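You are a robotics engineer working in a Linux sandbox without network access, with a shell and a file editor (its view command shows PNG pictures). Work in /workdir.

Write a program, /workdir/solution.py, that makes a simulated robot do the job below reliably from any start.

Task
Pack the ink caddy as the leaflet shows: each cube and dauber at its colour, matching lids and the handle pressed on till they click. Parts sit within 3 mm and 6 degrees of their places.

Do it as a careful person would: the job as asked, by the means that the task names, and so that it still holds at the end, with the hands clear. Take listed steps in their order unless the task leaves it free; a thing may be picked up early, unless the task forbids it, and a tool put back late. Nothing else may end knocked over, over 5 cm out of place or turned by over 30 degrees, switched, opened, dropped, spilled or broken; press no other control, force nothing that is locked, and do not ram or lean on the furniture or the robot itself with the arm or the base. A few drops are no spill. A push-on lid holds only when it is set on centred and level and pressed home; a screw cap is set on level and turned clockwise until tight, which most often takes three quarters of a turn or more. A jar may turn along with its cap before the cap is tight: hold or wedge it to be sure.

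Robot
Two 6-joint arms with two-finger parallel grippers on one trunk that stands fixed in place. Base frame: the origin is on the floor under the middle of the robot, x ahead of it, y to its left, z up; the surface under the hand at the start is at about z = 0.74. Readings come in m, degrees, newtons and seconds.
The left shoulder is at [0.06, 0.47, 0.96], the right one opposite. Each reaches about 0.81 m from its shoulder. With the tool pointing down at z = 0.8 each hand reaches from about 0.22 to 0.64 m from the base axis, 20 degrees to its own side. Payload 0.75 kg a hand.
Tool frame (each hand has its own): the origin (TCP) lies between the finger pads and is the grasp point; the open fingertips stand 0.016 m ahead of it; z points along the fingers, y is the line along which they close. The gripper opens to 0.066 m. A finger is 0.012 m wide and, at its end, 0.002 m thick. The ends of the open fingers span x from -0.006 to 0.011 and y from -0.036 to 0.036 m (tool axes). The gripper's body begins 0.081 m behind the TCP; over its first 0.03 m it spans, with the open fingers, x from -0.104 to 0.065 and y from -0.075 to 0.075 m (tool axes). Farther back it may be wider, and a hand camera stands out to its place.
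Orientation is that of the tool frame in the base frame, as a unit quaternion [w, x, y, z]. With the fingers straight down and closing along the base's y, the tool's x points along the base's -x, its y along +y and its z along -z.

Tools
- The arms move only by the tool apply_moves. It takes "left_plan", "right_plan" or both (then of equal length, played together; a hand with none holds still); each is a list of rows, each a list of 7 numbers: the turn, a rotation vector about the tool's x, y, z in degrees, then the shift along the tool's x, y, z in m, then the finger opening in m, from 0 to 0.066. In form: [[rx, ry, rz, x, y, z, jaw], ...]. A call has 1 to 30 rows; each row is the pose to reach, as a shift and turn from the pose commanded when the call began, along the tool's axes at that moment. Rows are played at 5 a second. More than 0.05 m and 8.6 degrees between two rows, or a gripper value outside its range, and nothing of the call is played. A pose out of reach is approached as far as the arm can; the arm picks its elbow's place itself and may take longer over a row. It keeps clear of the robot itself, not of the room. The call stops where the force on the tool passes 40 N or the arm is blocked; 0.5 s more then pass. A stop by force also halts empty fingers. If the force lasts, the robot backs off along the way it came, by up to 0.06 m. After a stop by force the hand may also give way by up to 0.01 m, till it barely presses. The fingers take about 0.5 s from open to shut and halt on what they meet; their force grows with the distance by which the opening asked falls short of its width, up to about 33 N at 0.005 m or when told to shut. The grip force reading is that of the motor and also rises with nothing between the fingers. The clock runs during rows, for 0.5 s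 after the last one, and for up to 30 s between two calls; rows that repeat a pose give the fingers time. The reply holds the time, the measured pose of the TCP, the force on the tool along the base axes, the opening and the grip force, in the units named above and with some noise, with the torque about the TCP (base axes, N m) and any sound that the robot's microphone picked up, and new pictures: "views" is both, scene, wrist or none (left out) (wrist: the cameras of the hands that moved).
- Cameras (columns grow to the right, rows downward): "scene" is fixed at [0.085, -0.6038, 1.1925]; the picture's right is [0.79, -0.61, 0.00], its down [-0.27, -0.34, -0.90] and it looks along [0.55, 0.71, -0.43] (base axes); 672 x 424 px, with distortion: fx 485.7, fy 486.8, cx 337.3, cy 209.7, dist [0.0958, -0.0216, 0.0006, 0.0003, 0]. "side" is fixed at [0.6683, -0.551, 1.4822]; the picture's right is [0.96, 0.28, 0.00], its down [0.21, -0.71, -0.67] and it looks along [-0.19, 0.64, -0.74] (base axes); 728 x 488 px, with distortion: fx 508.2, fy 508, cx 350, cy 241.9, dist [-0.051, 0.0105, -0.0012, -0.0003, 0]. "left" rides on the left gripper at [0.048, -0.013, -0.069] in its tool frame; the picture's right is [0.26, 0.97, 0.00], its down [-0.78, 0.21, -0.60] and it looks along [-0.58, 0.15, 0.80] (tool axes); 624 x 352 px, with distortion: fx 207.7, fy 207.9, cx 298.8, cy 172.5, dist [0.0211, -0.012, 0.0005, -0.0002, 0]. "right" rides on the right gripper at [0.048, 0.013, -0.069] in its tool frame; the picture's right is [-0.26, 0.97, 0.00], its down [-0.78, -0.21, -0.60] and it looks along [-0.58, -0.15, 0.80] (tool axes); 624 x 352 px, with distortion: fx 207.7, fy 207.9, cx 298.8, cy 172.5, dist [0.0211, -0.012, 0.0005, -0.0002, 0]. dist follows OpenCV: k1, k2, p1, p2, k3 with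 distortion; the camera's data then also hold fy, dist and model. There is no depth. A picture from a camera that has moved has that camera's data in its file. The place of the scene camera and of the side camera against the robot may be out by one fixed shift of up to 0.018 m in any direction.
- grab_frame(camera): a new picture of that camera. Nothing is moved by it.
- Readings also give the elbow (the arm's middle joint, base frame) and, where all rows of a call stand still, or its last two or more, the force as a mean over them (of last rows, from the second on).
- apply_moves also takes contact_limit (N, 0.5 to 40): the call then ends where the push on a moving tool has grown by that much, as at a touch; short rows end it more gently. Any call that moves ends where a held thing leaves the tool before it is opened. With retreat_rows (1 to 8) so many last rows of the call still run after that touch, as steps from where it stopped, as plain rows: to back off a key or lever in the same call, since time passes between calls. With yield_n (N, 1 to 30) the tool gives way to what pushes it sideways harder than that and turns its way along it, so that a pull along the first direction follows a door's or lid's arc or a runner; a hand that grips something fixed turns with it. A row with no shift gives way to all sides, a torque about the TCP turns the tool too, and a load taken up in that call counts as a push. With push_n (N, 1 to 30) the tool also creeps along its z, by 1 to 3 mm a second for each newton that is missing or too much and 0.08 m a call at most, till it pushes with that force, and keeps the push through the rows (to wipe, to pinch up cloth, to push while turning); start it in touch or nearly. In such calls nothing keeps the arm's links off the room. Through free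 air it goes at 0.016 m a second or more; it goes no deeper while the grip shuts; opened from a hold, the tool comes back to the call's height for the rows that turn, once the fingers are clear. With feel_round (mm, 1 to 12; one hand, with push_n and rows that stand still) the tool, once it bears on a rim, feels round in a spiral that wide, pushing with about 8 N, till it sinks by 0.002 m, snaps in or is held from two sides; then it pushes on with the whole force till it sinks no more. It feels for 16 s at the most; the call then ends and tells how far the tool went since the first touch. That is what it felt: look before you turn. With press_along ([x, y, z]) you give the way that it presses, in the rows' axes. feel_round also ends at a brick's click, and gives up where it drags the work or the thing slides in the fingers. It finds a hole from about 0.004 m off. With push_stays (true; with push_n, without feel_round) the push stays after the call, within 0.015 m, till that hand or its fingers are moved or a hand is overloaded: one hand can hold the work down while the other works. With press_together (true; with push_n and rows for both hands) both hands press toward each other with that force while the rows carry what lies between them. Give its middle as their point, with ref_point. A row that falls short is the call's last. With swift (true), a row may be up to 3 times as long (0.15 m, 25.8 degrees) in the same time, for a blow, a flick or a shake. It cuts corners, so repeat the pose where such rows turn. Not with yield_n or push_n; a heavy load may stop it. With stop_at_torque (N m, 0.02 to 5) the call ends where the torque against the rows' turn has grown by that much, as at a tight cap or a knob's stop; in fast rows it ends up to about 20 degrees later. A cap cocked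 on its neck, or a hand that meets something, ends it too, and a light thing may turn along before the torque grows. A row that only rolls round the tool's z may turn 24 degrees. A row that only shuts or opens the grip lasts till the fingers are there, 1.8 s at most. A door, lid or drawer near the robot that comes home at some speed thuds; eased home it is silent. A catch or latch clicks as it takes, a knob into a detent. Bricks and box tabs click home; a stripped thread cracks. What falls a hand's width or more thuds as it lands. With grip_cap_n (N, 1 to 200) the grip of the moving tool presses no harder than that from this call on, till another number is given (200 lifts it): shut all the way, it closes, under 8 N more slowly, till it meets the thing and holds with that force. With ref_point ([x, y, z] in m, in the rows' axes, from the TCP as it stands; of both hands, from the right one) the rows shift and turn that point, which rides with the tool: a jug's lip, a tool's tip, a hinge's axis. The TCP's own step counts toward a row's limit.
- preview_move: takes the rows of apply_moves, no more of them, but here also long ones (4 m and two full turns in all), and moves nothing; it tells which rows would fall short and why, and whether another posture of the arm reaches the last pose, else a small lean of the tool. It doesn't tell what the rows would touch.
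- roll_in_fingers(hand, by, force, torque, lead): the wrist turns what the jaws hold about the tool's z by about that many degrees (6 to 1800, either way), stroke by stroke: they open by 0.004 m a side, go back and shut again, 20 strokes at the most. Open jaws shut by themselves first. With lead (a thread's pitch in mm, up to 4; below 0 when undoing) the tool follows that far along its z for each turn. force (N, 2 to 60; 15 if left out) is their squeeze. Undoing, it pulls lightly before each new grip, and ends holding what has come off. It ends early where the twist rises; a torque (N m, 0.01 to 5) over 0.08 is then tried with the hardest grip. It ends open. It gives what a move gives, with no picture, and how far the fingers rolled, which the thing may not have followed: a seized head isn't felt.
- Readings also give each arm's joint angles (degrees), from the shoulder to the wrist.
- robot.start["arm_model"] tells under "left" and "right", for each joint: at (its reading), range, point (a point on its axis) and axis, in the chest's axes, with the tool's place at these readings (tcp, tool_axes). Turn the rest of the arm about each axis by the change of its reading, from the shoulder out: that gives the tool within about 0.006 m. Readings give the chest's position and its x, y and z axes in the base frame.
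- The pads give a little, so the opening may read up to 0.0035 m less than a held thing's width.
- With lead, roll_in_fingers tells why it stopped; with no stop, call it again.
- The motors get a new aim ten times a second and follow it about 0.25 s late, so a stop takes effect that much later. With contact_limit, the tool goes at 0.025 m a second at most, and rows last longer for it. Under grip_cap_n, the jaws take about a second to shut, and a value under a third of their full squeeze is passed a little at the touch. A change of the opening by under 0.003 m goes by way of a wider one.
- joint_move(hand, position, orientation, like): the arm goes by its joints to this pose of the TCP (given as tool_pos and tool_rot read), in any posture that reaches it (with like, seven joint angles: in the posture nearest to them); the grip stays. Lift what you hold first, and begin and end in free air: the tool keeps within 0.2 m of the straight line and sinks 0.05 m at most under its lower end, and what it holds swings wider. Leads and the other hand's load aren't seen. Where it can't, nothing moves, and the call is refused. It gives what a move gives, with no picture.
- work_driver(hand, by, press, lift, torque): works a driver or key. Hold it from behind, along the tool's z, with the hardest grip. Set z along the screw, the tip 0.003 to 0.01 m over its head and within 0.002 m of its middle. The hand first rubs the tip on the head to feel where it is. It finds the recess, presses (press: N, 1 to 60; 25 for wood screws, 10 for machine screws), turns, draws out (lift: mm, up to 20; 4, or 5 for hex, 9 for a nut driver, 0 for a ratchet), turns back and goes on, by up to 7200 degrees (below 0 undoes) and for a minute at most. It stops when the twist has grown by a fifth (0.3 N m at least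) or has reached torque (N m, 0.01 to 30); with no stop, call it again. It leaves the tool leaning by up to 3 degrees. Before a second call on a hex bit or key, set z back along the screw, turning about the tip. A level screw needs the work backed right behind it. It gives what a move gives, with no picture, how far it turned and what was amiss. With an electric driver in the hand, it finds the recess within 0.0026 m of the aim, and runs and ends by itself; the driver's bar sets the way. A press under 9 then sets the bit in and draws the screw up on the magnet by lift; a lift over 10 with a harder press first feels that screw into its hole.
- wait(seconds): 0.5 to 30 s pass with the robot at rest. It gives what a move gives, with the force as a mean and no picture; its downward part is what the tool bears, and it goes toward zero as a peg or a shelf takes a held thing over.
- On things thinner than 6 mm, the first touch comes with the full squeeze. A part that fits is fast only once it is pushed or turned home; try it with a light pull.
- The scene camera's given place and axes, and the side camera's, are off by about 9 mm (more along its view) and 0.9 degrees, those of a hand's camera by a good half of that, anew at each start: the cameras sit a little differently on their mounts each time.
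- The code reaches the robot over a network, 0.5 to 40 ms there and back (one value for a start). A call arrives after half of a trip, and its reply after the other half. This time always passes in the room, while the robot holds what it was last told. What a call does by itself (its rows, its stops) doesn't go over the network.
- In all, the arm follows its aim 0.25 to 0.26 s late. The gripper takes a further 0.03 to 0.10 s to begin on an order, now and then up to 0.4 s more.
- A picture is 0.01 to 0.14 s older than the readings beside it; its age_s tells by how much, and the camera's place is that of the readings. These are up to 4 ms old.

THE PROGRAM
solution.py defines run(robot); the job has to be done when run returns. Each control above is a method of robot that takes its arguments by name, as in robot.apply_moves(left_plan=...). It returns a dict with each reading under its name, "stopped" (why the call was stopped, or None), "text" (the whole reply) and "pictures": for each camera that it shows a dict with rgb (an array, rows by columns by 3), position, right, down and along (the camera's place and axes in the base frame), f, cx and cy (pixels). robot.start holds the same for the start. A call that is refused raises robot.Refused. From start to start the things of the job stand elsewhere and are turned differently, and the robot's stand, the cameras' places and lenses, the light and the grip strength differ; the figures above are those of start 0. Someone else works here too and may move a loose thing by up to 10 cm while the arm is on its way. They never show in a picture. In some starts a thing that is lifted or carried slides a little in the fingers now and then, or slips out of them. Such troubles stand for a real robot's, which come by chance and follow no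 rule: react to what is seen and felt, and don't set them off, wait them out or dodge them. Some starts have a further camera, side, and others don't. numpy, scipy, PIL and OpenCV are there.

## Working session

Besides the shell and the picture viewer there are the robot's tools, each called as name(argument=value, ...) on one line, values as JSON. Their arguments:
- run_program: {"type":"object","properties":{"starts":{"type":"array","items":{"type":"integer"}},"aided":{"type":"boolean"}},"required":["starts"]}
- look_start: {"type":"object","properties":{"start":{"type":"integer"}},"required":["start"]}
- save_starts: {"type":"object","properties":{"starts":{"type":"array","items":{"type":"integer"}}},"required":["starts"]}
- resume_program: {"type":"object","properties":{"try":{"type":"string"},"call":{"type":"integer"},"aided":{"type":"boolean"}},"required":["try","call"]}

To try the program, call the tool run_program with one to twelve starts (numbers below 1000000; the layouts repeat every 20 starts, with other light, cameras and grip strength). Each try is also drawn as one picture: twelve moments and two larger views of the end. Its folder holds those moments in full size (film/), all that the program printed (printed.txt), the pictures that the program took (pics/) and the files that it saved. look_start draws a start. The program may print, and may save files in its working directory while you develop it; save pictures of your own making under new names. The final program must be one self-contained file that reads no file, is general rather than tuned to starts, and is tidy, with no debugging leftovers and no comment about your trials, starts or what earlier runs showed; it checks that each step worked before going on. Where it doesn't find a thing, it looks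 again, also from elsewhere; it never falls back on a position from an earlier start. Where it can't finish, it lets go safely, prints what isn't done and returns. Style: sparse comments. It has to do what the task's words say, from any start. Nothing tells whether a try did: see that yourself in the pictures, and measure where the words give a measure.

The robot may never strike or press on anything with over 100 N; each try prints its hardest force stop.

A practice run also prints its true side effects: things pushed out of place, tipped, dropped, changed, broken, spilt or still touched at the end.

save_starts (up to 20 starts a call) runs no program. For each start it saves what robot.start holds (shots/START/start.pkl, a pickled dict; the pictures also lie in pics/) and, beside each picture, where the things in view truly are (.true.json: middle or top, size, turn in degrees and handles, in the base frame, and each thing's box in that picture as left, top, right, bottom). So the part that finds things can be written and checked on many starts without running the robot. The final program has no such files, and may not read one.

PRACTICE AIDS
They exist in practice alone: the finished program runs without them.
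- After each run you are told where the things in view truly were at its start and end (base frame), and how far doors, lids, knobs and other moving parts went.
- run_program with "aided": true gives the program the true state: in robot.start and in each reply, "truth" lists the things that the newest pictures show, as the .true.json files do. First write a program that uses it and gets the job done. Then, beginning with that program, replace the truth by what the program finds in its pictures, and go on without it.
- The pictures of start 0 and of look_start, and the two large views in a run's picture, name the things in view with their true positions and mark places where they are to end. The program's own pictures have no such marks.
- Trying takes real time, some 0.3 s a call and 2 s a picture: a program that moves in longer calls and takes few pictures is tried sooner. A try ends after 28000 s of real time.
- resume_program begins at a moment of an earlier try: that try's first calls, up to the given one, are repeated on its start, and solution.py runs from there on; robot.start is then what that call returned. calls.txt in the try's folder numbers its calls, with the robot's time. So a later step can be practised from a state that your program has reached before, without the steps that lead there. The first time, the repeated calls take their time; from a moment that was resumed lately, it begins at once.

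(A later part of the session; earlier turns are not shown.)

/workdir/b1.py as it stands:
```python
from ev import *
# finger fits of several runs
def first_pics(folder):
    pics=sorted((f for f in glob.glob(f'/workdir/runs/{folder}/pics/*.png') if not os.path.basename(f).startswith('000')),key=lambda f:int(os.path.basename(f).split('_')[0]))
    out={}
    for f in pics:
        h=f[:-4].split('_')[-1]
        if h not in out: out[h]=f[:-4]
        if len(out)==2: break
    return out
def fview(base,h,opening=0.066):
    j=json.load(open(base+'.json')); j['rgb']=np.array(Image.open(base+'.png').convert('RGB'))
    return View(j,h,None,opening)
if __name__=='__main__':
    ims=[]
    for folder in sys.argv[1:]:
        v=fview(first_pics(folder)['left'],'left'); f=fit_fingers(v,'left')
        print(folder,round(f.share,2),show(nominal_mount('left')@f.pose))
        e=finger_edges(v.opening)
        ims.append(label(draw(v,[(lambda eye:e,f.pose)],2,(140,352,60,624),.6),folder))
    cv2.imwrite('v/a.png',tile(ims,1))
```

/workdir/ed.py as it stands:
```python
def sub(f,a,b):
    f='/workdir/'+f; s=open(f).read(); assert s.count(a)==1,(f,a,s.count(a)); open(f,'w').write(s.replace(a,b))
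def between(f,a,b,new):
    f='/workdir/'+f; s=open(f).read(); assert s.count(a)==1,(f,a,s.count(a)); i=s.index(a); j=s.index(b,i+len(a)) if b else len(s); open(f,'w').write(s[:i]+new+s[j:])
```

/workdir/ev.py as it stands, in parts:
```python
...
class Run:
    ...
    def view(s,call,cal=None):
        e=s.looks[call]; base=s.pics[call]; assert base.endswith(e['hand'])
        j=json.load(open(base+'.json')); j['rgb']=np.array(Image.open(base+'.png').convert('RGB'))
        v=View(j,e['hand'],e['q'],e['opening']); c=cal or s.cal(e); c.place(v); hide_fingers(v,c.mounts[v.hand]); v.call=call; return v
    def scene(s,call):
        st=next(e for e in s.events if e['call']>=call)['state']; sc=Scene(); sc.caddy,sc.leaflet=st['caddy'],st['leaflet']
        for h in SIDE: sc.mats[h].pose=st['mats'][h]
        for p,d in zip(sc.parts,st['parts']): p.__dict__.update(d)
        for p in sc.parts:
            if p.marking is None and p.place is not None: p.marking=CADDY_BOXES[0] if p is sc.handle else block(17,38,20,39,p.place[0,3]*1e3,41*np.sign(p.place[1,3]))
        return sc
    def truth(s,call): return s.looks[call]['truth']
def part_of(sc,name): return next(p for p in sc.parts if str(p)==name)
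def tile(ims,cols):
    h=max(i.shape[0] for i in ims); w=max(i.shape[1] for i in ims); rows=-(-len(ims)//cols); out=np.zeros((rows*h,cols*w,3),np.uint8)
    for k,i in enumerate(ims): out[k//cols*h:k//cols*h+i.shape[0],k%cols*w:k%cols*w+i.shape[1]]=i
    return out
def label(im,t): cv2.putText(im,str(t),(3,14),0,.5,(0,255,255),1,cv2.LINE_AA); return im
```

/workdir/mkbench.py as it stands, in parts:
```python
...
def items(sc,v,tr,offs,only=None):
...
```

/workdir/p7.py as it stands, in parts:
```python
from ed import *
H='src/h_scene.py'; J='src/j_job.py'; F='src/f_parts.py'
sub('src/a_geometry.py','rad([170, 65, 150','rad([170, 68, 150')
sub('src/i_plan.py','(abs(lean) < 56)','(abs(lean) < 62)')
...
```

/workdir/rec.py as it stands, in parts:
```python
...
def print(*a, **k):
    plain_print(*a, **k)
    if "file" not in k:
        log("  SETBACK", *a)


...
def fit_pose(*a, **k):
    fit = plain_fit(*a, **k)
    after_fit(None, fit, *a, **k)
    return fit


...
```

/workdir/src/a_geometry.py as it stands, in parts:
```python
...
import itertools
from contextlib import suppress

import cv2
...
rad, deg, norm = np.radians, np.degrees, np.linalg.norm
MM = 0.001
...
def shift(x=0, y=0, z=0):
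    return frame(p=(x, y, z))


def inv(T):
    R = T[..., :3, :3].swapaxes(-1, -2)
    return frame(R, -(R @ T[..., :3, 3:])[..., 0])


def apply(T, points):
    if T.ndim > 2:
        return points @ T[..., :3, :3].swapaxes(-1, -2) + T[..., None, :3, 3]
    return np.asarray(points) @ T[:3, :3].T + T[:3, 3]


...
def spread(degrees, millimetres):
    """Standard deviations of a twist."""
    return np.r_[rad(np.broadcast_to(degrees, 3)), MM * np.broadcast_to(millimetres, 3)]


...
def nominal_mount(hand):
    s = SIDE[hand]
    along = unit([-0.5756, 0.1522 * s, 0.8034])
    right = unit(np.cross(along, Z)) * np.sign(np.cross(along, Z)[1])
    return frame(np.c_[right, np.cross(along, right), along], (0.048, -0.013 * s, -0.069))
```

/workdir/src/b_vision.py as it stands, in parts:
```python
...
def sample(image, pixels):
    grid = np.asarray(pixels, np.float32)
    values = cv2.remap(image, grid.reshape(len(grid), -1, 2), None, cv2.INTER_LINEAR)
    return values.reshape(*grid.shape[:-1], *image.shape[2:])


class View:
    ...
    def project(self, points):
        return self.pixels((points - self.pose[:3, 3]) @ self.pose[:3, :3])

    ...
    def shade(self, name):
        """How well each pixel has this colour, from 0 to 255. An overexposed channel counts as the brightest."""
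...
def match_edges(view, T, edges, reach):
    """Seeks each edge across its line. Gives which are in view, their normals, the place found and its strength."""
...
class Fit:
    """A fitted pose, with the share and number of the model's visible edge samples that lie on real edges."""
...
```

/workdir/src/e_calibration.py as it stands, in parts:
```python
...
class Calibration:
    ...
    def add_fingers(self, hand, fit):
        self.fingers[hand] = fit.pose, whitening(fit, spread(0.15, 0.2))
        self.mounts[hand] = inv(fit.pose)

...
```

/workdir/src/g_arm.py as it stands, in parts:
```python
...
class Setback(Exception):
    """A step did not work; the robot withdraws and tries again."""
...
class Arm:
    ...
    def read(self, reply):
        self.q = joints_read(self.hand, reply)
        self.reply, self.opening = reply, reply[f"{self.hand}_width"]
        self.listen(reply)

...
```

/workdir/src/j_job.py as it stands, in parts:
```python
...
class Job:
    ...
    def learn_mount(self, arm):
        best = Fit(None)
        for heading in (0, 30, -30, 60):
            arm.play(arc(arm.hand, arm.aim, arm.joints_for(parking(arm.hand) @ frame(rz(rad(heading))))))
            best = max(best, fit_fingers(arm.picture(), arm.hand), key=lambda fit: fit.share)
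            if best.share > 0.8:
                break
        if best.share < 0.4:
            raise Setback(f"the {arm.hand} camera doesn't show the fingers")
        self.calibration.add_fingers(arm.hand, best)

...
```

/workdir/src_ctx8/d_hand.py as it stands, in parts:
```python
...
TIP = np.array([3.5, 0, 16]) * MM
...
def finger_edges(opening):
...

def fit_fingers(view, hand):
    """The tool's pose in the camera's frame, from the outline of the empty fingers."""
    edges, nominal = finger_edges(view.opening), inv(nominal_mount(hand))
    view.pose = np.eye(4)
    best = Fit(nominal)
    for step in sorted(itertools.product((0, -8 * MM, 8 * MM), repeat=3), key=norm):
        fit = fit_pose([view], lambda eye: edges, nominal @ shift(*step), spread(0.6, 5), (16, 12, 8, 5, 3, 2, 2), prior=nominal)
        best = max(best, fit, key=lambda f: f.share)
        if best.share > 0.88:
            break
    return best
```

View /workdir/v/a.png

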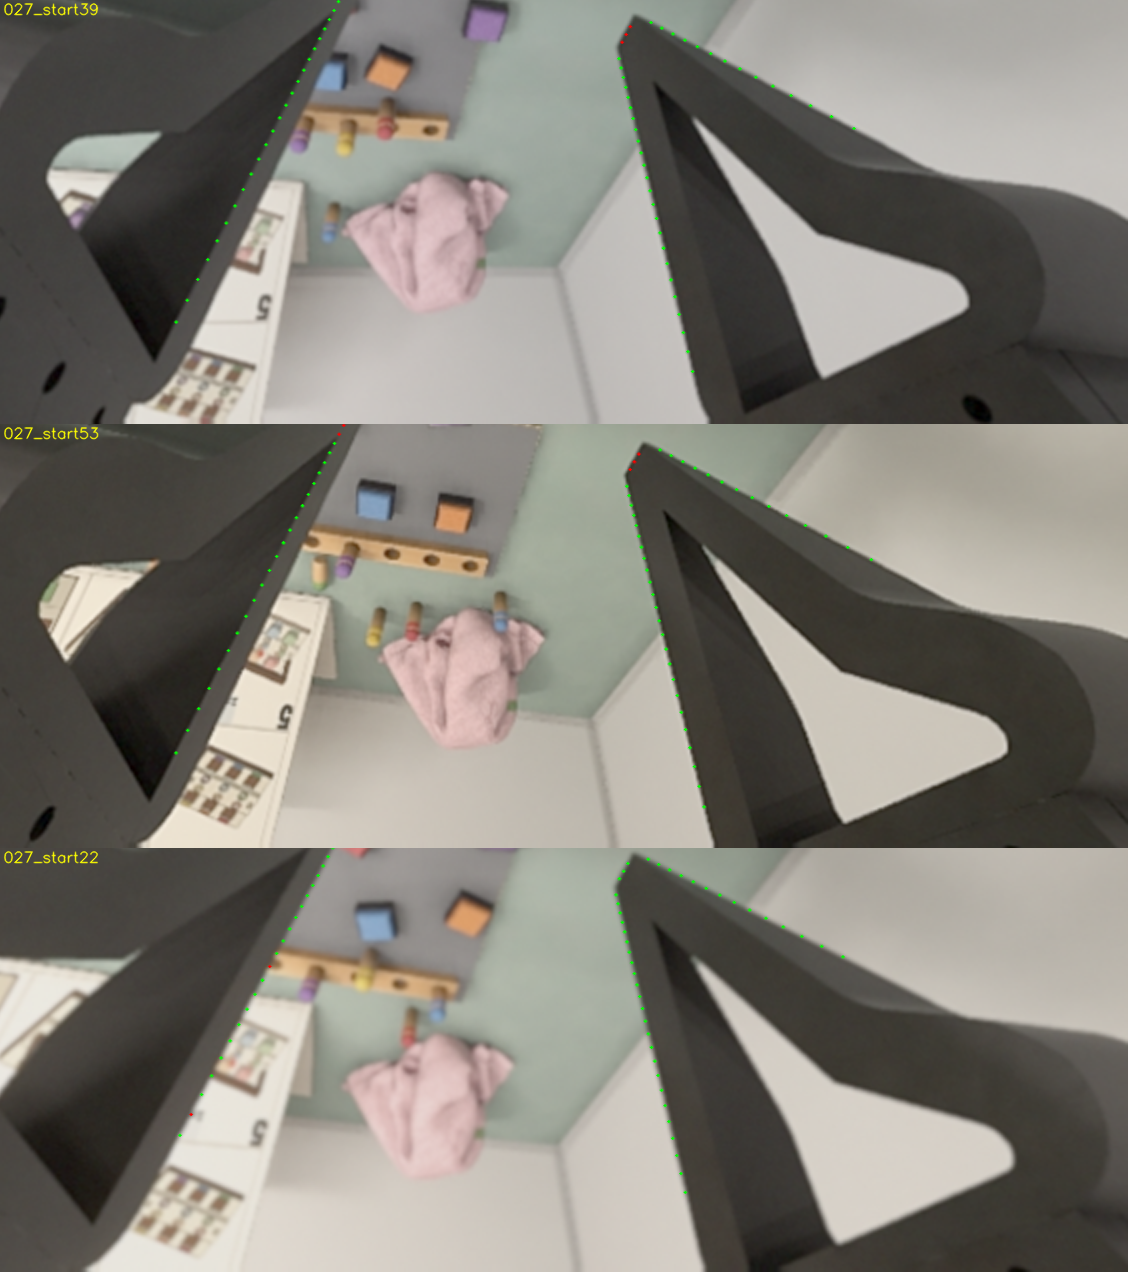

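```bash
cd /workdir && export OMP_NUM_THREADS=1; cat > b2.py <<'E'
from b1 import *
seen=set()
for folder in sorted(os.listdir('runs'))[::-1]:
    if folder[:3] not in ('023','024','025','026','027') or folder[4:] in seen: continue
    seen.add(folder[4:])
    for h,base in first_pics(folder).items():
        v=fview(base,h); edges,nominal=finger_edges(v.opening),inv(nominal_mount(h)); v.pose=np.eye(4); mins=[]; t=time.time()
        for k,step in enumerate(sorted(itertools.product((0,-8*MM,8*MM),repeat=3),key=norm)):
            f=fit_pose([v],lambda eye:edges,nominal@shift(*step),spread(.6,5),(16,12,8,5,3,2,2),prior=nominal)
            for m in mins:
                if norm(apply(m[0].pose,TIP)-apply(f.pose,TIP))<.7*MM: m[1].append(k); break
            else: mins.append([f,[k]])
        mins.sort(key=lambda m:-m[0].share); out=[]
        for f,ks in mins[:3]:
            if f.share<.6: continue
            s,n,found,st=match_edges(v,f.pose,edges,2)
            out.append(f"{f.share:.2f} {np.minimum(st[s]/25,1).mean():.2f} n{len(ks)} first{ks[0]} d{norm(apply(mins[0][0].pose,TIP)-apply(f.pose,TIP))*1e3:.1f}")
        print(folder,h[0],' | '.join(out),f"{time.time()-t:.1f}s")
E
python b2.py
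```

```text
027_start58 l 0.94 0.99 n7 first0 d0.0 | 0.74 0.78 n4 first3 d7.8 0.3s
027_start58 r 0.97 1.00 n4 first0 d0.0 | 0.72 0.78 n2 first10 d7.0 0.3s
027_start56 l 0.92 0.98 n4 first5 d0.0 | 0.86 0.93 n2 first13 d8.5 | 0.67 0.70 n3 first0 d11.2 0.3s
027_start56 r 0.97 1.00 n6 first0 d0.0 | 0.76 0.83 n3 first18 d7.7 0.3s
027_start55 l 0.93 0.99 n6 first0 d0.0 | 0.70 0.79 n2 first1 d4.5 0.3s
027_start55 r 0.96 1.00 n7 first0 d0.0 | 0.64 0.68 n2 first7 d4.4 0.3s
027_start53 l 0.97 0.98 n5 first4 d0.0 | 0.89 0.95 n5 first0 d7.2 | 0.70 0.70 n1 first25 d13.3 0.3s
027_start53 r 0.98 1.00 n6 first2 d0.0 | 0.87 0.95 n2 first18 d10.0 | 0.74 0.79 n2 first6 d11.4 0.3s
027_start51 l 0.95 0.96 n8 first0 d0.0 | 0.89 0.95 n3 first13 d7.8 | 0.74 0.79 n1 first15 d6.7 0.3s
027_start51 r 0.97 1.00 n6 first0 d0.0 | 0.79 0.94 n2 first9 d9.0 | 0.74 0.77 n1 first1 d10.9 0.3s
027_start47 l 0.95 0.99 n7 first0 d0.0 | 0.87 0.95 n3 first13 d8.2 | 0.69 0.71 n1 first10 d11.5 0.3s
027_start47 r 0.98 1.00 n9 first0 d0.0 | 0.76 0.79 n1 first15 d6.9 | 0.62 0.63 n2 first6 d4.5 0.3s
027_start41 l 0.95 0.99 n9 first0 d0.0 | 0.71 0.78 n2 first3 d6.8 | 0.67 0.80 n1 first22 d2.2 0.3s
027_start41 r 0.96 1.00 n6 first0 d0.0 | 0.86 0.94 n2 first4 d8.9 | 0.74 0.80 n3 first18 d7.6 0.3s
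027_start39 l 0.95 0.98 n4 first4 d0.0 | 0.89 0.95 n4 first0 d7.5 | 0.75 0.81 n2 first6 d6.4 0.3s
027_start39 r 0.96 1.00 n6 first0 d0.0 | 0.85 0.95 n3 first4 d8.9 | 0.61 0.67 n1 first16 d6.9 0.3s
027_start34 l 0.96 0.98 n9 first0 d0.0 | 0.75 0.82 n1 first2 d6.6 | 0.68 0.71 n2 first4 d11.9 0.3s
027_start34 r 0.97 1.00 n2 first5 d0.0 | 0.85 0.95 n4 first9 d8.8 | 0.77 0.78 n3 first0 d11.5 0.3s
027_start30 l 0.96 0.97 n7 first0 d0.0 | 0.82 0.95 n1 first20 d8.1 | 0.75 0.80 n2 first13 d7.3 0.3s
027_start30 r 0.96 1.00 n9 first0 d0.0 | 0.88 0.95 n2 first4 d8.8 | 0.76 0.80 n2 first18 d7.7 0.3s
027_start29 l 0.95 1.00 n7 first3 d0.0 | 0.69 0.70 n1 first23 d7.7 0.3s
027_start29 r 0.98 1.00 n6 first0 d0.0 | 0.89 0.95 n3 first6 d7.6 | 0.81 0.94 n1 first23 d16.2 0.3s
027_start22 l 0.94 0.97 n6 first0 d0.0 | 0.88 0.94 n4 first3 d8.3 0.3s
027_start22 r 0.97 1.00 n5 first0 d0.0 | 0.87 0.95 n3 first4 d9.2 | 0.74 0.78 n1 first15 d11.8 0.3s
026_start37 l 0.96 0.99 n4 first0 d0.0 | 0.88 0.93 n4 first3 d8.9 | 0.70 0.70 n3 first6 d11.9 0.3s
026_start37 r 0.97 1.00 n4 first2 d0.0 | 0.90 0.95 n2 first10 d8.9 | 0.78 0.83 n1 first18 d7.7 0.3s
026_start32 l 0.95 1.00 n5 first0 d0.0 | 0.72 0.80 n1 first8 d6.9 | 0.66 0.71 n1 first10 d4.7 0.4s
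026_start32 r 0.97 1.00 n3 first4 d0.0 | 0.63 0.68 n1 first9 d5.7 | 0.63 0.71 n2 first6 d6.7 0.3s
026_start28 l 0.96 0.99 n1 first1 d0.0 | 0.63 0.65 n3 first0 d4.4 | 0.63 0.73 n3 first4 d5.1 0.3s
026_start28 r 0.98 1.00 n6 first0 d0.0 | 0.89 0.95 n3 first4 d8.2 | 0.75 0.79 n2 first17 d12.8 0.3s
026_start26 l 0.93 0.96 n8 first0 d0.0 | 0.73 0.79 n3 first3 d7.7 | 0.67 0.74 n2 first5 d4.3 0.3s
026_start26 r 0.98 1.00 n4 first10 d0.0 | 0.66 0.71 n2 first6 d7.8 | 0.63 0.73 n1 first16 d10.2 0.3s
026_start25 l 0.95 0.99 n7 first0 d0.0 | 0.75 0.80 n2 first3 d7.6 | 0.65 0.72 n1 first12 d2.9 0.3s
026_start25 r 0.97 1.00 n6 first0 d0.0 | 0.86 0.94 n3 first9 d8.4 | 0.76 0.79 n3 first4 d7.1 0.3s
026_start24 l 0.93 0.98 n5 first0 d0.0 | 0.89 0.95 n3 first3 d9.1 | 0.65 0.67 n3 first6 d11.8 0.3s
026_start24 r 0.97 1.00 n5 first0 d0.0 | 0.88 0.95 n6 first4 d9.5 | 0.76 0.81 n3 first6 d11.5 0.3s
026_start20 l 0.96 0.99 n7 first0 d0.0 | 0.87 0.92 n2 first3 d9.2 | 0.77 0.80 n1 first8 d8.0 0.3s
026_start20 r 0.94 1.00 n3 first5 d0.0 | 0.88 0.95 n1 first21 d8.4 | 0.73 0.77 n2 first14 d7.3 0.3s
025_start33 l 0.96 0.99 n7 first0 d0.0 | 0.88 0.95 n1 first23 d9.1 | 0.73 0.79 n1 first17 d8.4 0.3s
025_start33 r 0.96 1.00 n6 first0 d0.0 | 0.88 0.95 n4 first4 d8.4 | 0.75 0.82 n1 first6 d7.5 0.3s
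025_start31 l 0.95 0.98 n3 first17 d0.0 | 0.61 0.70 n2 first6 d6.4 0.3s
025_start31 r 0.95 0.97 n5 first0 d0.0 | 0.89 0.95 n2 first14 d8.0 | 0.73 0.77 n2 first3 d12.0 0.3s
024_start38 l 0.93 1.00 n4 first0 d0.0 | 0.87 0.94 n3 first13 d8.3 | 0.67 0.70 n2 first1 d11.8 0.3s
024_start38 r 0.97 1.00 n5 first0 d0.0 | 0.86 0.95 n4 first4 d8.8 | 0.75 0.82 n1 first10 d7.6 0.3s
024_start35 l 0.92 0.96 n5 first0 d0.0 | 0.87 0.93 n1 first7 d9.4 | 0.73 0.78 n3 first17 d7.8 0.3s
024_start35 r 0.96 1.00 n9 first0 d0.0 | 0.87 0.95 n3 first9 d7.8 0.3s
024_start27 l 0.96 0.99 n5 first3 d0.0 | 0.77 0.84 n1 first23 d8.0 | 0.68 0.70 n1 first15 d11.2 0.3s
024_start27 r 0.98 1.00 n7 first0 d0.0 | 0.75 0.80 n1 first1 d11.6 | 0.74 0.80 n2 first4 d7.3 0.3s
024_start23 l 0.95 1.00 n5 first0 d0.0 | 0.77 0.91 n1 first15 d14.2 | 0.75 0.78 n1 first7 d11.1 0.3s
024_start23 r 0.96 0.99 n6 first0 d0.0 | 0.87 0.95 n2 first14 d8.3 | 0.78 0.82 n3 first4 d7.2 0.3s
024_start21 l 0.96 0.99 n8 first0 d0.0 | 0.88 0.91 n4 first3 d8.5 0.3s
024_start21 r 0.96 0.99 n6 first0 d0.0 | 0.86 0.94 n2 first14 d8.6 | 0.73 0.80 n3 first4 d7.2 0.3s
023_start36 l 0.96 0.98 n5 first2 d0.0 | 0.73 0.77 n3 first17 d8.1 | 0.60 0.65 n1 first1 d8.1 0.3s
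023_start36 r 0.97 1.00 n8 first0 d0.0 | 0.76 0.95 n1 first23 d15.6 | 0.74 0.80 n3 first6 d6.1 0.3s
```

```bash
cd /workdir && export OMP_NUM_THREADS=1; cat > b3.py <<'E'
from b1 import *
import copy
seen=set(); rows=[]
for folder in sorted(os.listdir('runs'))[::-1]:
    if folder[:3] not in ('023','024','025','026','027') or folder[4:] in seen: continue
    seen.add(folder[4:])
    for h,base in first_pics(folder).items():
        v=fview(base,h); edges,nominal=finger_edges(v.opening),inv(nominal_mount(h)); v.pose=np.eye(4); mins=[]; t=time.time()
        grey=v.rgb.mean(2); th,_=cv2.threshold(np.uint8(grey),0,255,cv2.THRESH_OTSU); dark=grey[grey<th]; 
        level=float(sys.argv[1])*np.median(dark)
        w=copy.copy(v); w.rgb=np.maximum(v.rgb,np.float32(level))
        for k,step in enumerate(sorted(itertools.product((0,-8*MM,8*MM),repeat=3),key=norm)):
            f=fit_pose([w],lambda eye:edges,nominal@shift(*step),spread(.6,5),(16,12,8,5,3,2,2),prior=nominal)
            for m in mins:
                if norm(apply(m[0].pose,TIP)-apply(f.pose,TIP))<.7*MM: m[1].append(k); break
            else: mins.append([f,[k]])
        mins.sort(key=lambda m:-m[0].share); out=[]
        g=fit_pose([v],lambda eye:edges,mins[0][0].pose,spread(.6,5),(2,2),prior=nominal)
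        for f,ks in mins[:2]:
            out.append(f"{f.share:.2f} n{len(ks)} first{ks[0]} d{norm(apply(mins[0][0].pose,TIP)-apply(f.pose,TIP))*1e3:.1f}")
        print(folder[4:],h[0],f"otsu {th:.0f} med {np.median(dark):.0f} p85 {np.percentile(dark,85):.0f}",' | '.join(out),f"final {g.share:.2f} {norm(apply(g.pose,TIP)-apply(mins[0][0].pose,TIP))*1e3:.1f}")
E
python b3.py 1.6
```

```text
start58 l otsu 86 med 26 p85 38 0.94 n11 first0 d0.0 | 0.36 n3 first17 d8.6 final 0.94 0.3
start58 r otsu 113 med 33 p85 102 0.96 n15 first0 d0.0 | 0.65 n1 first8 d6.8 final 0.96 0.3
start56 l otsu 87 med 29 p85 45 0.92 n10 first0 d0.0 | 0.50 n1 first24 d14.1 final 0.92 0.2
start56 r otsu 104 med 31 p85 46 0.97 n11 first0 d0.0 | 0.67 n1 first12 d4.5 final 0.96 0.2
start55 l otsu 86 med 29 p85 39 0.92 n13 first0 d0.0 | 0.68 n1 first12 d4.1 final 0.93 0.3
start55 r otsu 79 med 21 p85 41 0.95 n19 first0 d0.0 | 0.66 n1 first7 d4.5 final 0.96 0.2
start53 l otsu 79 med 25 p85 39 0.96 n17 first0 d0.0 | 0.67 n2 first6 d6.2 final 0.97 0.2
start53 r otsu 83 med 24 p85 37 0.98 n13 first0 d0.0 | 0.37 n2 first13 d19.1 final 0.98 0.2
start51 l otsu 105 med 35 p85 52 0.94 n19 first0 d0.0 | 0.35 n1 first16 d7.5 final 0.95 0.2
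start51 r otsu 108 med 35 p85 81 0.97 n9 first0 d0.0 | 0.55 n1 first2 d7.3 final 0.97 0.3
start47 l otsu 107 med 36 p85 52 0.94 n11 first0 d0.0 | 0.33 n1 first8 d10.8 final 0.95 0.2
start47 r otsu 112 med 36 p85 82 0.96 n16 first0 d0.0 | 0.71 n1 first13 d2.4 final 0.98 0.3
start41 l otsu 118 med 43 p85 66 0.94 n12 first0 d0.0 | 0.52 n1 first14 d7.6 final 0.95 0.3
start41 r otsu 110 med 34 p85 66 0.96 n18 first0 d0.0 | 0.67 n2 first17 d4.8 final 0.97 0.2
start39 l otsu 80 med 26 p85 39 0.94 n23 first0 d0.0 | 0.50 n3 first8 d6.8 final 0.95 0.2
start39 r otsu 98 med 30 p85 78 0.96 n13 first0 d0.0 | 0.61 n2 first6 d6.7 final 0.96 0.3
start34 l otsu 94 med 31 p85 46 0.95 n16 first0 d0.0 | 0.35 n1 first3 d10.5 final 0.97 0.2
start34 r otsu 96 med 31 p85 66 0.96 n11 first0 d0.0 | 0.48 n1 first10 d13.2 final 0.97 0.3
start30 l otsu 91 med 31 p85 46 0.93 n11 first0 d0.0 | 0.31 n1 first23 d10.6 final 0.95 0.3
start30 r otsu 103 med 33 p85 86 0.97 n21 first0 d0.0 | 0.67 n1 first23 d3.4 final 0.96 0.3
start29 l otsu 96 med 35 p85 48 0.94 n11 first3 d0.0 | 0.60 n1 first19 d4.5 final 0.95 0.3
start29 r otsu 107 med 34 p85 58 0.98 n13 first0 d0.0 | 0.35 n3 first13 d7.9 final 0.98 0.2
start22 l otsu 86 med 28 p85 39 0.95 n21 first0 d0.0 | 0.67 n2 first4 d3.2 final 0.94 0.2
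start22 r otsu 107 med 33 p85 96 0.97 n15 first0 d0.0 | 0.35 n1 first16 d8.7 final 0.97 0.4
start37 l otsu 86 med 29 p85 40 0.94 n12 first0 d0.0 | 0.62 n1 first23 d5.1 final 0.96 0.3
start37 r otsu 92 med 28 p85 39 0.97 n14 first0 d0.0 | 0.68 n1 first8 d3.5 final 0.97 0.2
start32 l otsu 106 med 36 p85 50 0.97 n14 first0 d0.0 | 0.66 n1 first18 d4.5 final 0.95 0.2
start32 r otsu 87 med 26 p85 47 0.96 n3 first4 d0.0 | 0.63 n1 first22 d5.3 final 0.98 0.2
start28 l otsu 96 med 33 p85 46 0.95 n1 first1 d0.0 | 0.62 n5 first0 d4.3 final 0.96 0.2
start28 r otsu 113 med 35 p85 99 0.97 n21 first0 d0.0 | 0.36 n2 first19 d11.0 final 0.98 0.4
start26 l otsu 94 med 32 p85 43 0.92 n17 first0 d0.0 | 0.66 n2 first14 d3.8 final 0.93 0.3
start26 r otsu 109 med 34 p85 56 0.97 n4 first10 d0.0 | 0.65 n2 first6 d7.6 final 0.98 0.2
start25 l otsu 93 med 32 p85 44 0.96 n12 first0 d0.0 | 0.65 n1 first12 d2.7 final 0.95 0.3
start25 r otsu 96 med 29 p85 84 0.96 n20 first0 d0.0 | 0.50 n1 first25 d6.6 final 0.97 0.3
start24 l otsu 88 med 28 p85 41 0.93 n15 first0 d0.0 | 0.63 n2 first17 d3.8 final 0.93 0.3
start24 r otsu 96 med 29 p85 86 0.97 n16 first0 d0.0 | 0.35 n1 first16 d10.6 final 0.97 0.4
start20 l otsu 71 med 21 p85 34 0.95 n12 first0 d0.0 | 0.34 n1 first23 d5.9 final 0.96 0.2
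start20 r otsu 103 med 38 p85 91 0.95 n7 first1 d0.0 | 0.37 n1 first17 d17.5 final 0.94 0.8
start33 l otsu 99 med 32 p85 44 0.96 n13 first0 d0.0 | 0.51 n4 first4 d9.0 final 0.96 0.1
start33 r otsu 96 med 29 p85 85 0.96 n19 first0 d0.0 | 0.35 n1 first26 d5.6 final 0.96 0.4
start31 l otsu 81 med 24 p85 39 0.94 n3 first17 d0.0 | 0.66 n1 first16 d4.7 final 0.95 0.1
start31 r otsu 92 med 30 p85 53 0.94 n13 first0 d0.0 | 0.65 n2 first10 d5.0 final 0.95 0.2
start38 l otsu 75 med 23 p85 45 0.92 n12 first0 d0.0 | 0.63 n1 first3 d4.0 final 0.93 0.3
start38 r otsu 77 med 22 p85 44 0.97 n12 first0 d0.0 | 0.51 n1 first20 d9.3 final 0.97 0.1
start35 l otsu 89 med 29 p85 41 0.91 n15 first0 d0.0 | 0.68 n1 first12 d3.8 final 0.91 0.1
start35 r otsu 94 med 28 p85 70 0.96 n22 first0 d0.0 | 0.59 n1 first23 d3.6 final 0.96 0.2
start27 l otsu 74 med 21 p85 29 0.96 n10 first3 d0.0 | 0.68 n1 first2 d3.6 final 0.96 0.1
start27 r otsu 118 med 41 p85 101 0.95 n10 first0 d0.0 | 0.37 n1 first16 d18.7 final 0.98 0.7
start23 l otsu 84 med 26 p85 37 0.94 n15 first0 d0.0 | 0.37 n3 first14 d10.8 final 0.95 0.3
start23 r otsu 96 med 28 p85 84 0.98 n14 first0 d0.0 | 0.49 n1 first25 d4.7 final 0.96 0.2
start21 l otsu 96 med 34 p85 48 0.92 n16 first0 d0.0 | 0.64 n1 first26 d6.4 final 0.96 0.3
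start21 r otsu 78 med 21 p85 63 0.95 n13 first0 d0.0 | 0.51 n1 first13 d7.2 final 0.95 0.2
start36 l otsu 82 med 26 p85 36 0.96 n13 first0 d0.0 | 0.36 n2 first4 d12.0 final 0.96 0.2
start36 r otsu 84 med 24 p85 39 0.97 n14 first0 d0.0 | 0.40 n1 first19 d10.2 final 0.97 0.2
```

```bash
cd /workdir && export OMP_NUM_THREADS=1; head -30 src/a_geometry.py; python - <<'E'
from ed import *
between('src/d_hand.py','def fit_fingers(view, hand):','\0' ,'') if False else None
s=open('src/d_hand.py').read()
i=s.index('def fit_fingers')
s=s[:i]+'''def fit_fingers(view, hand):
    """The tool's pose in the camera's frame, from the outline of the empty fingers. It is sought with their inner edges levelled out."""
    edges, nominal = finger_edges(view.opening), inv(nominal_mount(hand))
    view.pose, grey = np.eye(4), np.uint8(view.rgb.mean(2).clip(0, 255))
    levelled, best = copy(view), Fit(nominal)
    levelled.rgb = np.maximum(view.rgb, np.float32(1.6 * np.median(grey[grey <= cv2.threshold(grey, 0, 255, cv2.THRESH_OTSU)[0]])))
    for step in sorted(itertools.product(np.arange(-12, 13, 6) * MM, repeat=3), key=norm):
        fit = fit_pose([levelled], lambda eye: edges, nominal @ shift(*step), spread(0.6, 5), (16, 12, 8, 5, 3, 2, 2), prior=nominal)
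        best = max(best, fit, key=lambda f: f.share)
        if best.share > 0.88:
            break
    return fit_pose([view], lambda eye: edges, best.pose, spread(0.6, 5), (2, 2, 2), prior=nominal)


'''
open('src/d_hand.py','w').write(s)
sub('src/a_geometry.py','from contextlib import suppress','from contextlib import suppress\nfrom copy import copy')
sub('src/j_job.py','''            if best.share > 0.8:
                break
        if best.share < 0.4:
            raise Setback(f"the {arm.hand} camera doesn't show the fingers")
        self.calibration.add_fingers(arm.hand, best)''','''            if best.share > 0.85:
                break
        if best.share < 0.75:
            raise Setback(f"the {arm.hand} camera doesn't show the fingers")
        self.calibration.add_fingers(arm.hand, best)''')
E
cat > b4.py <<'E'
from b1 import *
seen=set(); out=[]
for folder in sorted(os.listdir('runs'))[::-1]:
    if folder[:3] not in ('023','024','025','026','027') or folder[4:] in seen: continue
    seen.add(folder[4:])
    for h,base in first_pics(folder).items():
        t=time.time(); f=fit_fingers(fview(base,h),h); out.append(f"{folder[9:]}{h[0]} {f.share:.2f} {norm((nominal_mount(h)@f.pose)[:3,3])*1e3:.0f} {time.time()-t:.1f}s")
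print(', '.join(out))
E
python b4.py; grep -n "red lid" runs/027_start41/log.txt | head -3; awk '$1>=195 && $1<=300' runs/027_start41/log.txt | cut -c1-200 | head -90
```

```text
"""Packs the ink caddy in the leaflet's order: cubes, lids, daubers, handle.

The caddy is drawn into reach of both arms. All poses come from fitting the edges of
simple models to the wrist pictures; the caddy also serves to calibrate the arms.
"""
import itertools
from contextlib import suppress

import cv2
import numpy as np
from scipy.optimize import least_squares, linear_sum_assignment
from scipy.spatial.transform import Rotation

rad, deg, norm = np.radians, np.degrees, np.linalg.norm
MM = 0.001
X, Y, Z = np.eye(3)
CORNERS = np.array(list(itertools.product((-1, 1), repeat=3)))
TABLE = 0.74


# ---------------------------------------------------------------- geometry

def frame(R=np.eye(3), p=(0, 0, 0)):
    """A pose, or a stack of poses."""
    T = np.zeros((*np.broadcast_shapes(np.shape(R)[:-2], np.shape(p)[:-1]), 4, 4))
    T[..., :3, :3], T[..., :3, 3], T[..., 3, 3] = R, p, 1
    return T


def shift(x=0, y=0, z=0):
58l 0.94 6 0.1s, 58r 0.97 5 0.0s, 56l 0.92 11 0.0s, 56r 0.97 6 0.0s, 55l 0.93 6 0.0s, 55r 0.96 7 0.0s, 53l 0.97 7 0.1s, 53r 0.98 7 0.1s, 51l 0.95 4 0.0s, 51r 0.97 6 0.0s, 47l 0.95 8 0.0s, 47r 0.98 4 0.0s, 41l 0.95 5 0.1s, 41r 0.97 5 0.1s, 39l 0.95 7 0.0s, 39r 0.96 1 0.0s, 34l 0.96 7 0.0s, 34r 0.97 11 0.0s, 30l 0.96 7 0.1s, 30r 0.96 4 0.1s, 29l 0.95 10 0.1s, 29r 0.98 8 0.0s, 22l 0.94 4 0.0s, 22r 0.97 6 0.1s, 37l 0.96 11 0.0s, 37r 0.97 7 0.0s, 32l 0.96 5 0.0s, 32r 0.97 13 0.1s, 28l 0.96 13 0.1s, 28r 0.98 5 0.0s, 26l 0.92 3 0.0s, 26r 0.98 13 0.2s, 25l 0.95 7 0.1s, 25r 0.97 6 0.1s, 24l 0.93 9 0.1s, 24r 0.98 7 0.1s, 20l 0.96 5 0.1s, 20r 0.94 8 0.1s, 33l 0.96 6 0.1s, 33r 0.96 4 0.1s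, 31l 0.95 12 0.2s, 31r 0.95 9 0.1s, 38l 0.93 12 0.1s, 38r 0.96 3 0.1s, 35l 0.92 5 0.1s, 35r 0.96 2 0.0s, 27l 0.96 8 0.1s, 27r 0.98 8 0.1s, 23l 0.95 5 0.1s, 23r 0.97 6 0.1s, 21l 0.96 3 0.1s, 21r 0.96 2 0.0s, 36l 0.96 6 0.0s, 36r 0.98 6 0.0s
15:  58  148.3    57    red lid [ 561.3 -312.6  756.4] 0
119: 222  468.7    88 advance red lid 1 caddy [327.3  12. ]
120: 222  468.7    89   move red lid right pitch 15.0 open 46 from [ 561.3 -312.6  756.4] tilt 0 lean 15 PACK lean 15
 197  424.6    83     seatfit blue cube 0.91 [-0.3  0.   0.2][ 0.3  0.2 -0.5]
 197  424.6    83     packed blue cube err [ 4.3 -4.2  0. ] tilt 0/0
 197  424.6    83 advance purple cube 1 caddy [328.8  10.9]
 197  424.6    83   move purple cube left pitch -7.5 open 46 from [425.1 416.  757.3] tilt 22 lean 13 PACK lean -7
 199  431.2    84     update  [ 2.   1.4 -1.2][ 2.8 -1.5  0.2] err [ 3.9 -2.6  0.7] tilt 23/21 []
 201  433.7    85     close 0.77 [0.3 0.7 0.3][-0.7  2.3 -0. ] err [ 4.2 -1.6  1.1] tilt 20/21
 203  437.1    85     work miss [-0.6 -2.3  0.1] [-2.8, 1.0, 3.0]
 204  438.2    85     gripped 0.0319
 208  447.8    86     held 0.71 [ 1.  -0.  -1.4][ 0.2 -2.7 -0.5]
 210  449.9    88     held 0.77 [ 0.  -0.1 -0.2][-0.3 -0.6  0.1]
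 214  455.2    88     settled [ 3.   1.2 -0.9]
 215  457.0    88     work [1.2 3.1 5.7][ 5.3 -5.   0.3] [2.1, -3.5, 10.0]
 216  460.2    88     work [ 0.4 -0.1  1.1][-0.1 -0.2  0.2] [-3.1, 9.2, 12.2]
 220  464.3    88     seatfit purple cube 0.86 [ 0.3 -0.8 -0.7][0.3 0.4 0.1]
 220  464.3    88     packed purple cube err [ 4.7 -2.3  0. ] tilt 0/0
 220  464.3    88 inspect
 222  468.7    88   doubts ['green lid']
 222  468.7    88 advance red lid 1 caddy [327.3  12. ]
 222  468.7    89   move red lid right pitch 15.0 open 46 from [ 561.3 -312.6  756.4] tilt 0 lean 15 PACK lean 15
 225  479.3    91     update  [-1.6  0.6  0.2][-0.  -0.   0.1] err [ 2.8 -1.9  2.6] tilt 0/0 []
 227  483.3    92     close 0.38 [-0.1 -0.2  9.8][-127.5 -126.9    0. ] err [ 2.6 -2.1  1.9] tilt 180/0
 227  483.3    92   SETBACK red lid, it is not as it seemed
 229  487.2    92 advance red lid 2 caddy [327.3  12. ]
 229  487.2    94   move red lid right pitch -127.5 open 46 from [ 559.6 -312.1  755.9] tilt 180 lean 53 to [ 360.  -325.3  756.4] tilt 90 lean -38
 232  497.9    96     update  [ 0.6 -0.6 10.8][  0.1 179.9   0. ] err [ 3.2 -2.8  1.7] tilt 0/0 []
 232  497.9    96   SETBACK red lid, things are not as they were last seen
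 234  502.8    96 advance red lid 3 caddy [327.3  12. ]
 234  502.8    96   move red lid right pitch 15.0 open 46 from [ 560.2 -312.8  755.7] tilt 0 lean 15 PACK lean 15
 237  510.7    98     update  [-0.3  0.9 10.3][179.9   0.4  -0.1] err [ 2.9 -1.9  1.4] tilt 180/0 []
 237  510.7    98   SETBACK red lid, things are not as they were last seen
 239  515.8    98 advance red lid 4 caddy [327.3  12. ]
 239  515.8   100   move red lid right pitch -127.5 open 46 from [ 559.9 -311.9  755.4] tilt 180 lean 52 to [ 360.  -325.3  756.4] tilt 90 lean -38
 242  525.1   102     update  [ 0.9 -0.4 10.4][-127.4  127.    -0. ] err [ 3.3 -2.8  1.6] tilt 0/0 []
 242  525.1   102   SETBACK red lid, things are not as they were last seen
 244  529.7   102 advance orange lid 1 caddy [327.3  12. ]
 244  529.7   102   move orange lid right pitch 7.5 open 46 from [ 285.4 -251.   745.8] tilt 0 lean 8 PACK lean 7
 247  537.6   103     update  [-1.9 -0.7 11.3][180.    1.2  -0. ] err [ 3.8 -1.3  1.4] tilt 180/0 []
 247  537.6   103   SETBACK orange lid, things are not as they were last seen
 249  541.7   103 advance orange lid 2 caddy [327.3  12. ]
 249  541.7   105   move orange lid right pitch 142.5 open 46 from [ 283.8 -252.3  746.4] tilt 180 lean -37 to [ 337.4 -295.4  756.4] tilt 90 lean 53
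 251  549.3   106     update LOST [0. 0. 0.][0. 0. 0.] err [ 3.8 -1.3  1.4] tilt 180/0 []
 251  549.3   106   SETBACK orange lid, things are not as they were last seen
 253  553.2   106 advance orange lid 3 caddy [327.3  12. ]
 257  563.0   107   found orange lid [ 283.8 -252.2  748.2] err [ 3.8 -1.2  3.2] tilt 0/0
 257  563.0   107   move orange lid right pitch 7.5 open 46 from [ 283.8 -252.2  748.2] tilt 0 lean 7 PACK lean 7
 259  566.9   108     update  [ 0.4 -0.1  8.6][179.9   0.3   0. ] err [ 4.2 -1.2  1.1] tilt 180/0 []
 259  566.9   108   SETBACK orange lid, things are not as they were last seen
 261  571.0   108 advance orange lid 4 caddy [327.3  12. ]
 261  571.0   111   move orange lid right pitch 142.5 open 46 from [ 284.2 -252.2  746.1] tilt 180 lean -37 to [ 337.4 -295.4  756.4] tilt 90 lean 53
 263  579.3   112     update LOST [0. 0. 0.][0. 0. 0.] err [ 4.2 -1.2  1.1] tilt 180/0 []
 263  579.3   112   SETBACK orange lid, things are not as they were last seen
 265  583.4   112 advance yellow lid 1 caddy [327.3  12. ]
 265  583.4   112   move yellow lid right pitch 15.0 open 46 from [ 575.1 -139.2  756.1] tilt 0 lean 15 PACK lean 15
 267  588.4   113     update  [-2.3 -0.1  0.8][-0.  -0.   0.9] err [ 1.9 -1.4  2.9] tilt 0/0 []
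 269  591.0   114     close 0.50 [ 0.8 -0.2  9.3][  -0.6 -179.9   -0. ] err [ 2.5 -1.9  1.6] tilt 180/0
 269  591.0   114   SETBACK yellow lid, it is not as it seemed
 271  594.8   114 advance yellow lid 2 caddy [327.3  12. ]
 271  594.8   116   move yellow lid right pitch -135.0 open 46 from [ 573.5 -138.9  755.6] tilt 180 lean 45 to [ 360.  -325.3  756.4] tilt 90 lean -45
 273  600.0   118     update  [ 1.1  0.5 10.2][  0.2 179.9   0. ] err [ 1.6 -1.   2. ] tilt 0/0 []
 273  600.0   118   SETBACK yellow lid, things are not as they were last seen
 275  604.8   118 advance yellow lid 3 caddy [327.3  12. ]
 275  604.8   118   move yellow lid right pitch 15.0 open 46 from [ 572.6 -138.   756. ] tilt 0 lean 15 PACK lean 15
 277  607.9   119     update  [ 0.4 -0.4  0.8][-0.  -0.   0.2] err [ 1.8 -1.5  2.8] tilt 0/0 []
 279  610.4   120     close 0.50 [ 0.4 -0.   9.3][  -0.7 -179.8   -0. ] err [ 2.2 -1.7  1.5] tilt 180/0
 279  610.4   120   SETBACK yellow lid, it is not as it seemed
 281  614.2   120 advance yellow lid 4 caddy [327.3  12. ]
 281  614.2   122   move yellow lid right pitch -135.0 open 46 from [ 573.2 -138.7  755.5] tilt 180 lean 45 to [ 360.  -325.3  756.4] tilt 90 lean -45
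 283  619.2   123     update  [ 1.   0.3 10. ][  0.3 180.    0. ] err [ 1.4 -1.   2.1] tilt 0/0 []
 283  619.2   123   SETBACK yellow lid, things are not as they were last seen
 285  623.5   123 advance green lid 1 caddy [327.3  12. ]
 289  632.1   124   found green lid [ 398.2 -107.9  747.6] 
 289  632.1   124   move green lid right pitch 15.0 open 46 from [ 398.2 -107.9  747.6] tilt 0 lean 15 PACK lean 15
 291  635.2   125     update  [-0.5  0.1 -0.2][-0.   0.   0.3]  []
 293  637.5   125     close 0.67 [ 0.1 -0.  -0.4][-0.   0.   0.3] 
 295  640.7   125     work miss [-0.5 -1.2 -2.3] [0.7, 0.2, 4.8]
 296  641.9   125     gripped 0.0321
 299  647.8   126     held 0.81 [-0.3 -0.1  0.5][ 0.   0.1 -0.1]
```

```bash
cd /workdir && export OMP_NUM_THREADS=1; cat > b5.py <<'E'
from ev import *
# b5.py folder name:call ... : picture, pale shade, white shade
r=Run(sys.argv[1]); ims=[]
for a in sys.argv[2:]:
    name,c=a.split(':'); c=int(c); v=r.view(c); sc=r.scene(c+1); p=part_of(sc,name); t=r.truth(c).get(name)
    at=np.array(t['centre']) if t else p.middle
    x,y=np.clip(v.project(np.array([at]))[0],(60,60),(564,292)).astype(int); box=np.s_[y-60:y+60,x-60:x+60]
    big=lambda im:cv2.resize(im,None,fx=2.5,fy=2.5,interpolation=cv2.INTER_NEAREST)
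    ims+=[label(big(np.uint8(v.rgb[box].clip(0,255))[:,:,::-1]).copy(),a),big(np.dstack([v.shade('white')[box],v.shade(p.shade)[box],0*v.free[box]]))]
    top=at+5.3*MM*Z; px=v.project(top+np.array([[.007,0,0],[0,.007,0],[-.007,0,0],[0,-.007,0],[.0135,0,0]])); rgb=sample(v.rgb,px)
    print(a,'white',v.white,'label',rgb[:4].mean(0),rgb[:4].mean(0)/v.white,'rim',rgb[4])
cv2.imwrite('v/a.png',tile(ims,4))
E
python b5.py 027_start41 "red lid:225" "red lid:227" "orange lid:247" "orange lid:251" "yellow lid:267" "yellow lid:269"; cat src/c_caddy.py
```

```text
red lid:225 white [255.1  254.79 247.13] label [204.63 151.55 129.89] [0.8  0.59 0.53] rim [193.75 147.08 124.88]
red lid:227 white [255.1  254.79 247.13] label [163.86 120.86 100.46] [0.64 0.47 0.41] rim [158.02 112.58  93.81]
orange lid:247 white [255.1  254.79 247.13] label [178.87 142.04 104.59] [0.7  0.56 0.42] rim [204.86 172.32 137.48]
orange lid:251 white [255.1  254.79 247.13] label [254.72 252.91 243.5 ] [1.   0.99 0.99] rim [254.08 254.71 254.75]
yellow lid:267 white [255.1  254.79 247.13] label [246.54 235.   196.34] [0.97 0.92 0.79] rim [247.87 225.11 130.84]
yellow lid:269 white [255.1  254.79 247.13] label [199.96 174.42 120.79] [0.78 0.68 0.49] rim [167.56 138.18  75.27]
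# ---------------------------------------------------------------- the caddy

PITCH, DECK, SPINE, POCKET_FLOOR = 56 * MM, 20 * MM, 32 * MM, 14 * MM
SLOTS = [(column, row) for row in (1, -1) for column in (-1, 0, 1)]
CADDY_BOXES = [block(100, 82, 0, 20), block(98, 29, 20, 32)]


def pocket(slot, height=POCKET_FLOOR):
    return np.array([slot[0] * PITCH, slot[1] * 51 * MM, height])


def colour_bar(slot):
    return np.array([slot[0] * PITCH, slot[1] * 74.5 * MM, DECK])


def hole(slot, height=SPINE):
    return np.array([slot[0] * PITCH, slot[1] * 15 * MM, height])


def caddy_marks():
    rows = []
    for slot in SLOTS:
        rows += [square_edges(pocket(slot, DECK), 17.1 * MM, 17.1 * MM, DARK, 5), circle_edge(hole(slot), 11.3 * MM, DARK)]
        for s in (-1, 1):
            middle = colour_bar(slot) + s * 3.5 * MM * Y
            rows += [line_edge(middle - 13 * MM * X, middle + 13 * MM * X, -s * Y, DARK, 4),
                     edge_rows(colour_bar(slot) + s * 14.9 * MM * X, Y, -s * X, DARK)]
    for s in (-1, 1):
        rows += [square_edges(np.array([s * 87 * MM, 0, SPINE]), 5.25 * MM, 7.25 * MM, DARK, 2),
                 line_edge((-0.09, s * 0.08, DECK), (0.09, s * 0.08, DECK), s * Y, DARK, 14)]
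        rows += [line_edge((s * 0.098, t * 0.035, DECK), (s * 0.098, t * 0.075, DECK), s * X, DARK, 4) for t in (-1, 1)]
    return np.vstack(rows)


CADDY_MARKS = caddy_marks()


def caddy_edges(eye):
    behind = CADDY_BOXES[1].hides(CADDY_MARKS[:, :3], eye, 1.5 * MM)
    return CADDY_MARKS[~behind | (CADDY_MARKS[:, 2] > DECK + MM)]


def band_pass(image, valid):
    def blur(sigma):
        return cv2.GaussianBlur(image * valid, (0, 0), sigma) / (cv2.GaussianBlur(valid, (0, 0), sigma) + 1e-3)
    return np.tanh(3 * (blur(0.8) - blur(5))) * valid


def caddy_pattern(u, v):
    u, v = abs(u), abs(v)
    across = np.minimum(u, abs(u - PITCH))
    dark = (across < 0.017) & (abs(v - 0.051) < 0.017) | (np.hypot(across, v - 0.015) < 0.011)
    dark |= (across < 0.015) & (abs(v - 0.0745) < 0.0035)
    pattern = np.float32(np.where((u > 0.098) | (v > 0.08), -0.6, -1.0 * dark))
    return band_pass(pattern, np.ones_like(pattern))


def seek_caddy(view, last):
    """Finds the caddy anywhere in a view, turned by no more than a right angle from its last pose."""
    x, y = table_grid(3 * MM)
    pixels = view.project(np.stack([x, y, 0 * x + TABLE + 0.024], -1))
    image = band_pass(np.log(sample(view.rgb.min(2), pixels) + 12), np.float32(view.usable(pixels)))
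    guesses = match_pattern(image, 3 * MM, caddy_pattern, 46, deg(yaw_of(last)) + np.arange(-90, 90, 5))

    def best_fit(poses):
        fits = [fit_pose([view], caddy_edges, pose, spread(4, 15), (8, 6, 5, 4, 3, 2, 2)) for pose in poses]
        return max(fits, key=lambda fit: fit.count)
    # most of the pattern also fits one pocket further along
    pose = best_fit(guesses[:6]).pose
    return best_fit([pose @ shift(column * PITCH) for column in (0, -1, 1)])


def caddy_white(view, caddy):
    """The deck's colour in this view, from the spots that are least overexposed."""
    spots = [(u, v, 20) for u in (-88, -28, 28, 88) for v in (-72, -60, -45, 45, 60, 72)] + [(u, 0, 32) for u in (-72, -28, 28, 72)]
    spots = apply(caddy, np.array(spots) * MM)
    colours = sample(view.rgb, view.project(spots))[view.shows(spots)]
    usable = colours[np.argsort(colours.max(1))[:max(6, (colours.max(1) < 245).sum())]]
    return np.median(usable / usable.mean(1, keepdims=True), 0) * np.median(colours.mean(1))


def read_slots(views, caddy):
    """Which slot has which colour, from the bars and rings printed on the caddy."""
    ring = circle_edge(np.zeros(3), 10 * MM, DARK, 8)[:, :3]
    votes = np.zeros((6, 6))
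    for view, (i, colour), (j, slot) in itertools.product(views, enumerate(HUES), enumerate(SLOTS)):
        marks = apply(caddy, np.r_[colour_bar(slot) + np.outer(np.linspace(-10, 10, 8) * MM, X), hole(slot) + ring])
        votes[i, j] += view.has("pale " + colour, view.project(marks)) @ view.shows(marks)
    return {colour: SLOTS[j] for colour, j in zip(HUES, linear_sum_assignment(-votes)[1])}


# ---------------------------------------------------------------- the mats and the leaflet

MAT = 9 * MM
LIGHT = unit([1, 0.5, 0])
RACK, SOCKETS = block(14, 116, 9, 21.3, 70), [block(13.8, 12.1, 9, 24.5, 67.8, y) for y in (-87, 87)]
RACK_HOLES = np.array([(70, y, 21.3) for y in range(-100, 101, 40)]) * MM
LEAFLET = Box(frame(ry(rad(28))) @ shift(0.01, 0, 0.149), (0.014, 0.215, 0.155))


def top_edges(box, contrast, count):
    return square_edges(box.pose[:3, 3] + box.half * Z, *box.half[:2], contrast, count)


class Mat:
    """A felt mat with the wooden holders that are fixed on it."""

    def __init__(self, felt, holders, marks):
        self.felt, self.holders, self.pose = felt, holders, None
        self.marks = np.vstack([top_edges(felt, DARK, 25), *marks])

    def edges(self, eye):
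        return self.marks


def both_mats():
    holes = [circle_edge(spot, 8.5 * MM, DARK, 10) for spot in RACK_HOLES]
    return {"left": Mat(block(91.3, 129.5, -20, 9), [RACK], [top_edges(RACK, LIGHT, 14), *holes]),
            "right": Mat(block(96.5, 130, -20, 9), SOCKETS, [top_edges(box, LIGHT, 5) for box in SOCKETS])}


def against_table(views, name, height):
    """A picture from above that is 1 where the views show this colour and -1 where they show the table."""
    x, y = table_grid(4 * MM)
    total, count = 0, 0.5
    for view in views:
        pixels = view.project(np.stack([x, y, 0 * x + TABLE + height], -1))
        table, free = view.has("table", pixels), view.usable(pixels)
        total, count = total + free * (view.has(name, pixels) * (1 - table) - table), count + free
    return total / count


def seek_mat(views, hand):
    def pattern(u, v):
        outside = np.maximum(abs(u) - 0.094, abs(v) - 0.13)
        return -np.sign(outside) * (abs(outside) < 0.02)
    image = against_table(views, "felt", MAT) * (SIDE[hand] * table_grid(4 * MM)[1] > 0)
    return match_pattern(image, 4 * MM, pattern, 45, np.arange(-44, 45, 2))[0]


def seek_leaflet(views):
    def pattern(u, v):
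        return np.where((u > 0) & (abs(v) < 0.21), 1, -1) * (abs(u) < 0.016) * (abs(v) < 0.226)
    return match_pattern(against_table(views, "paper", 0), 4 * MM, pattern, 60, np.arange(-30, 31, 1.5))[0]
```

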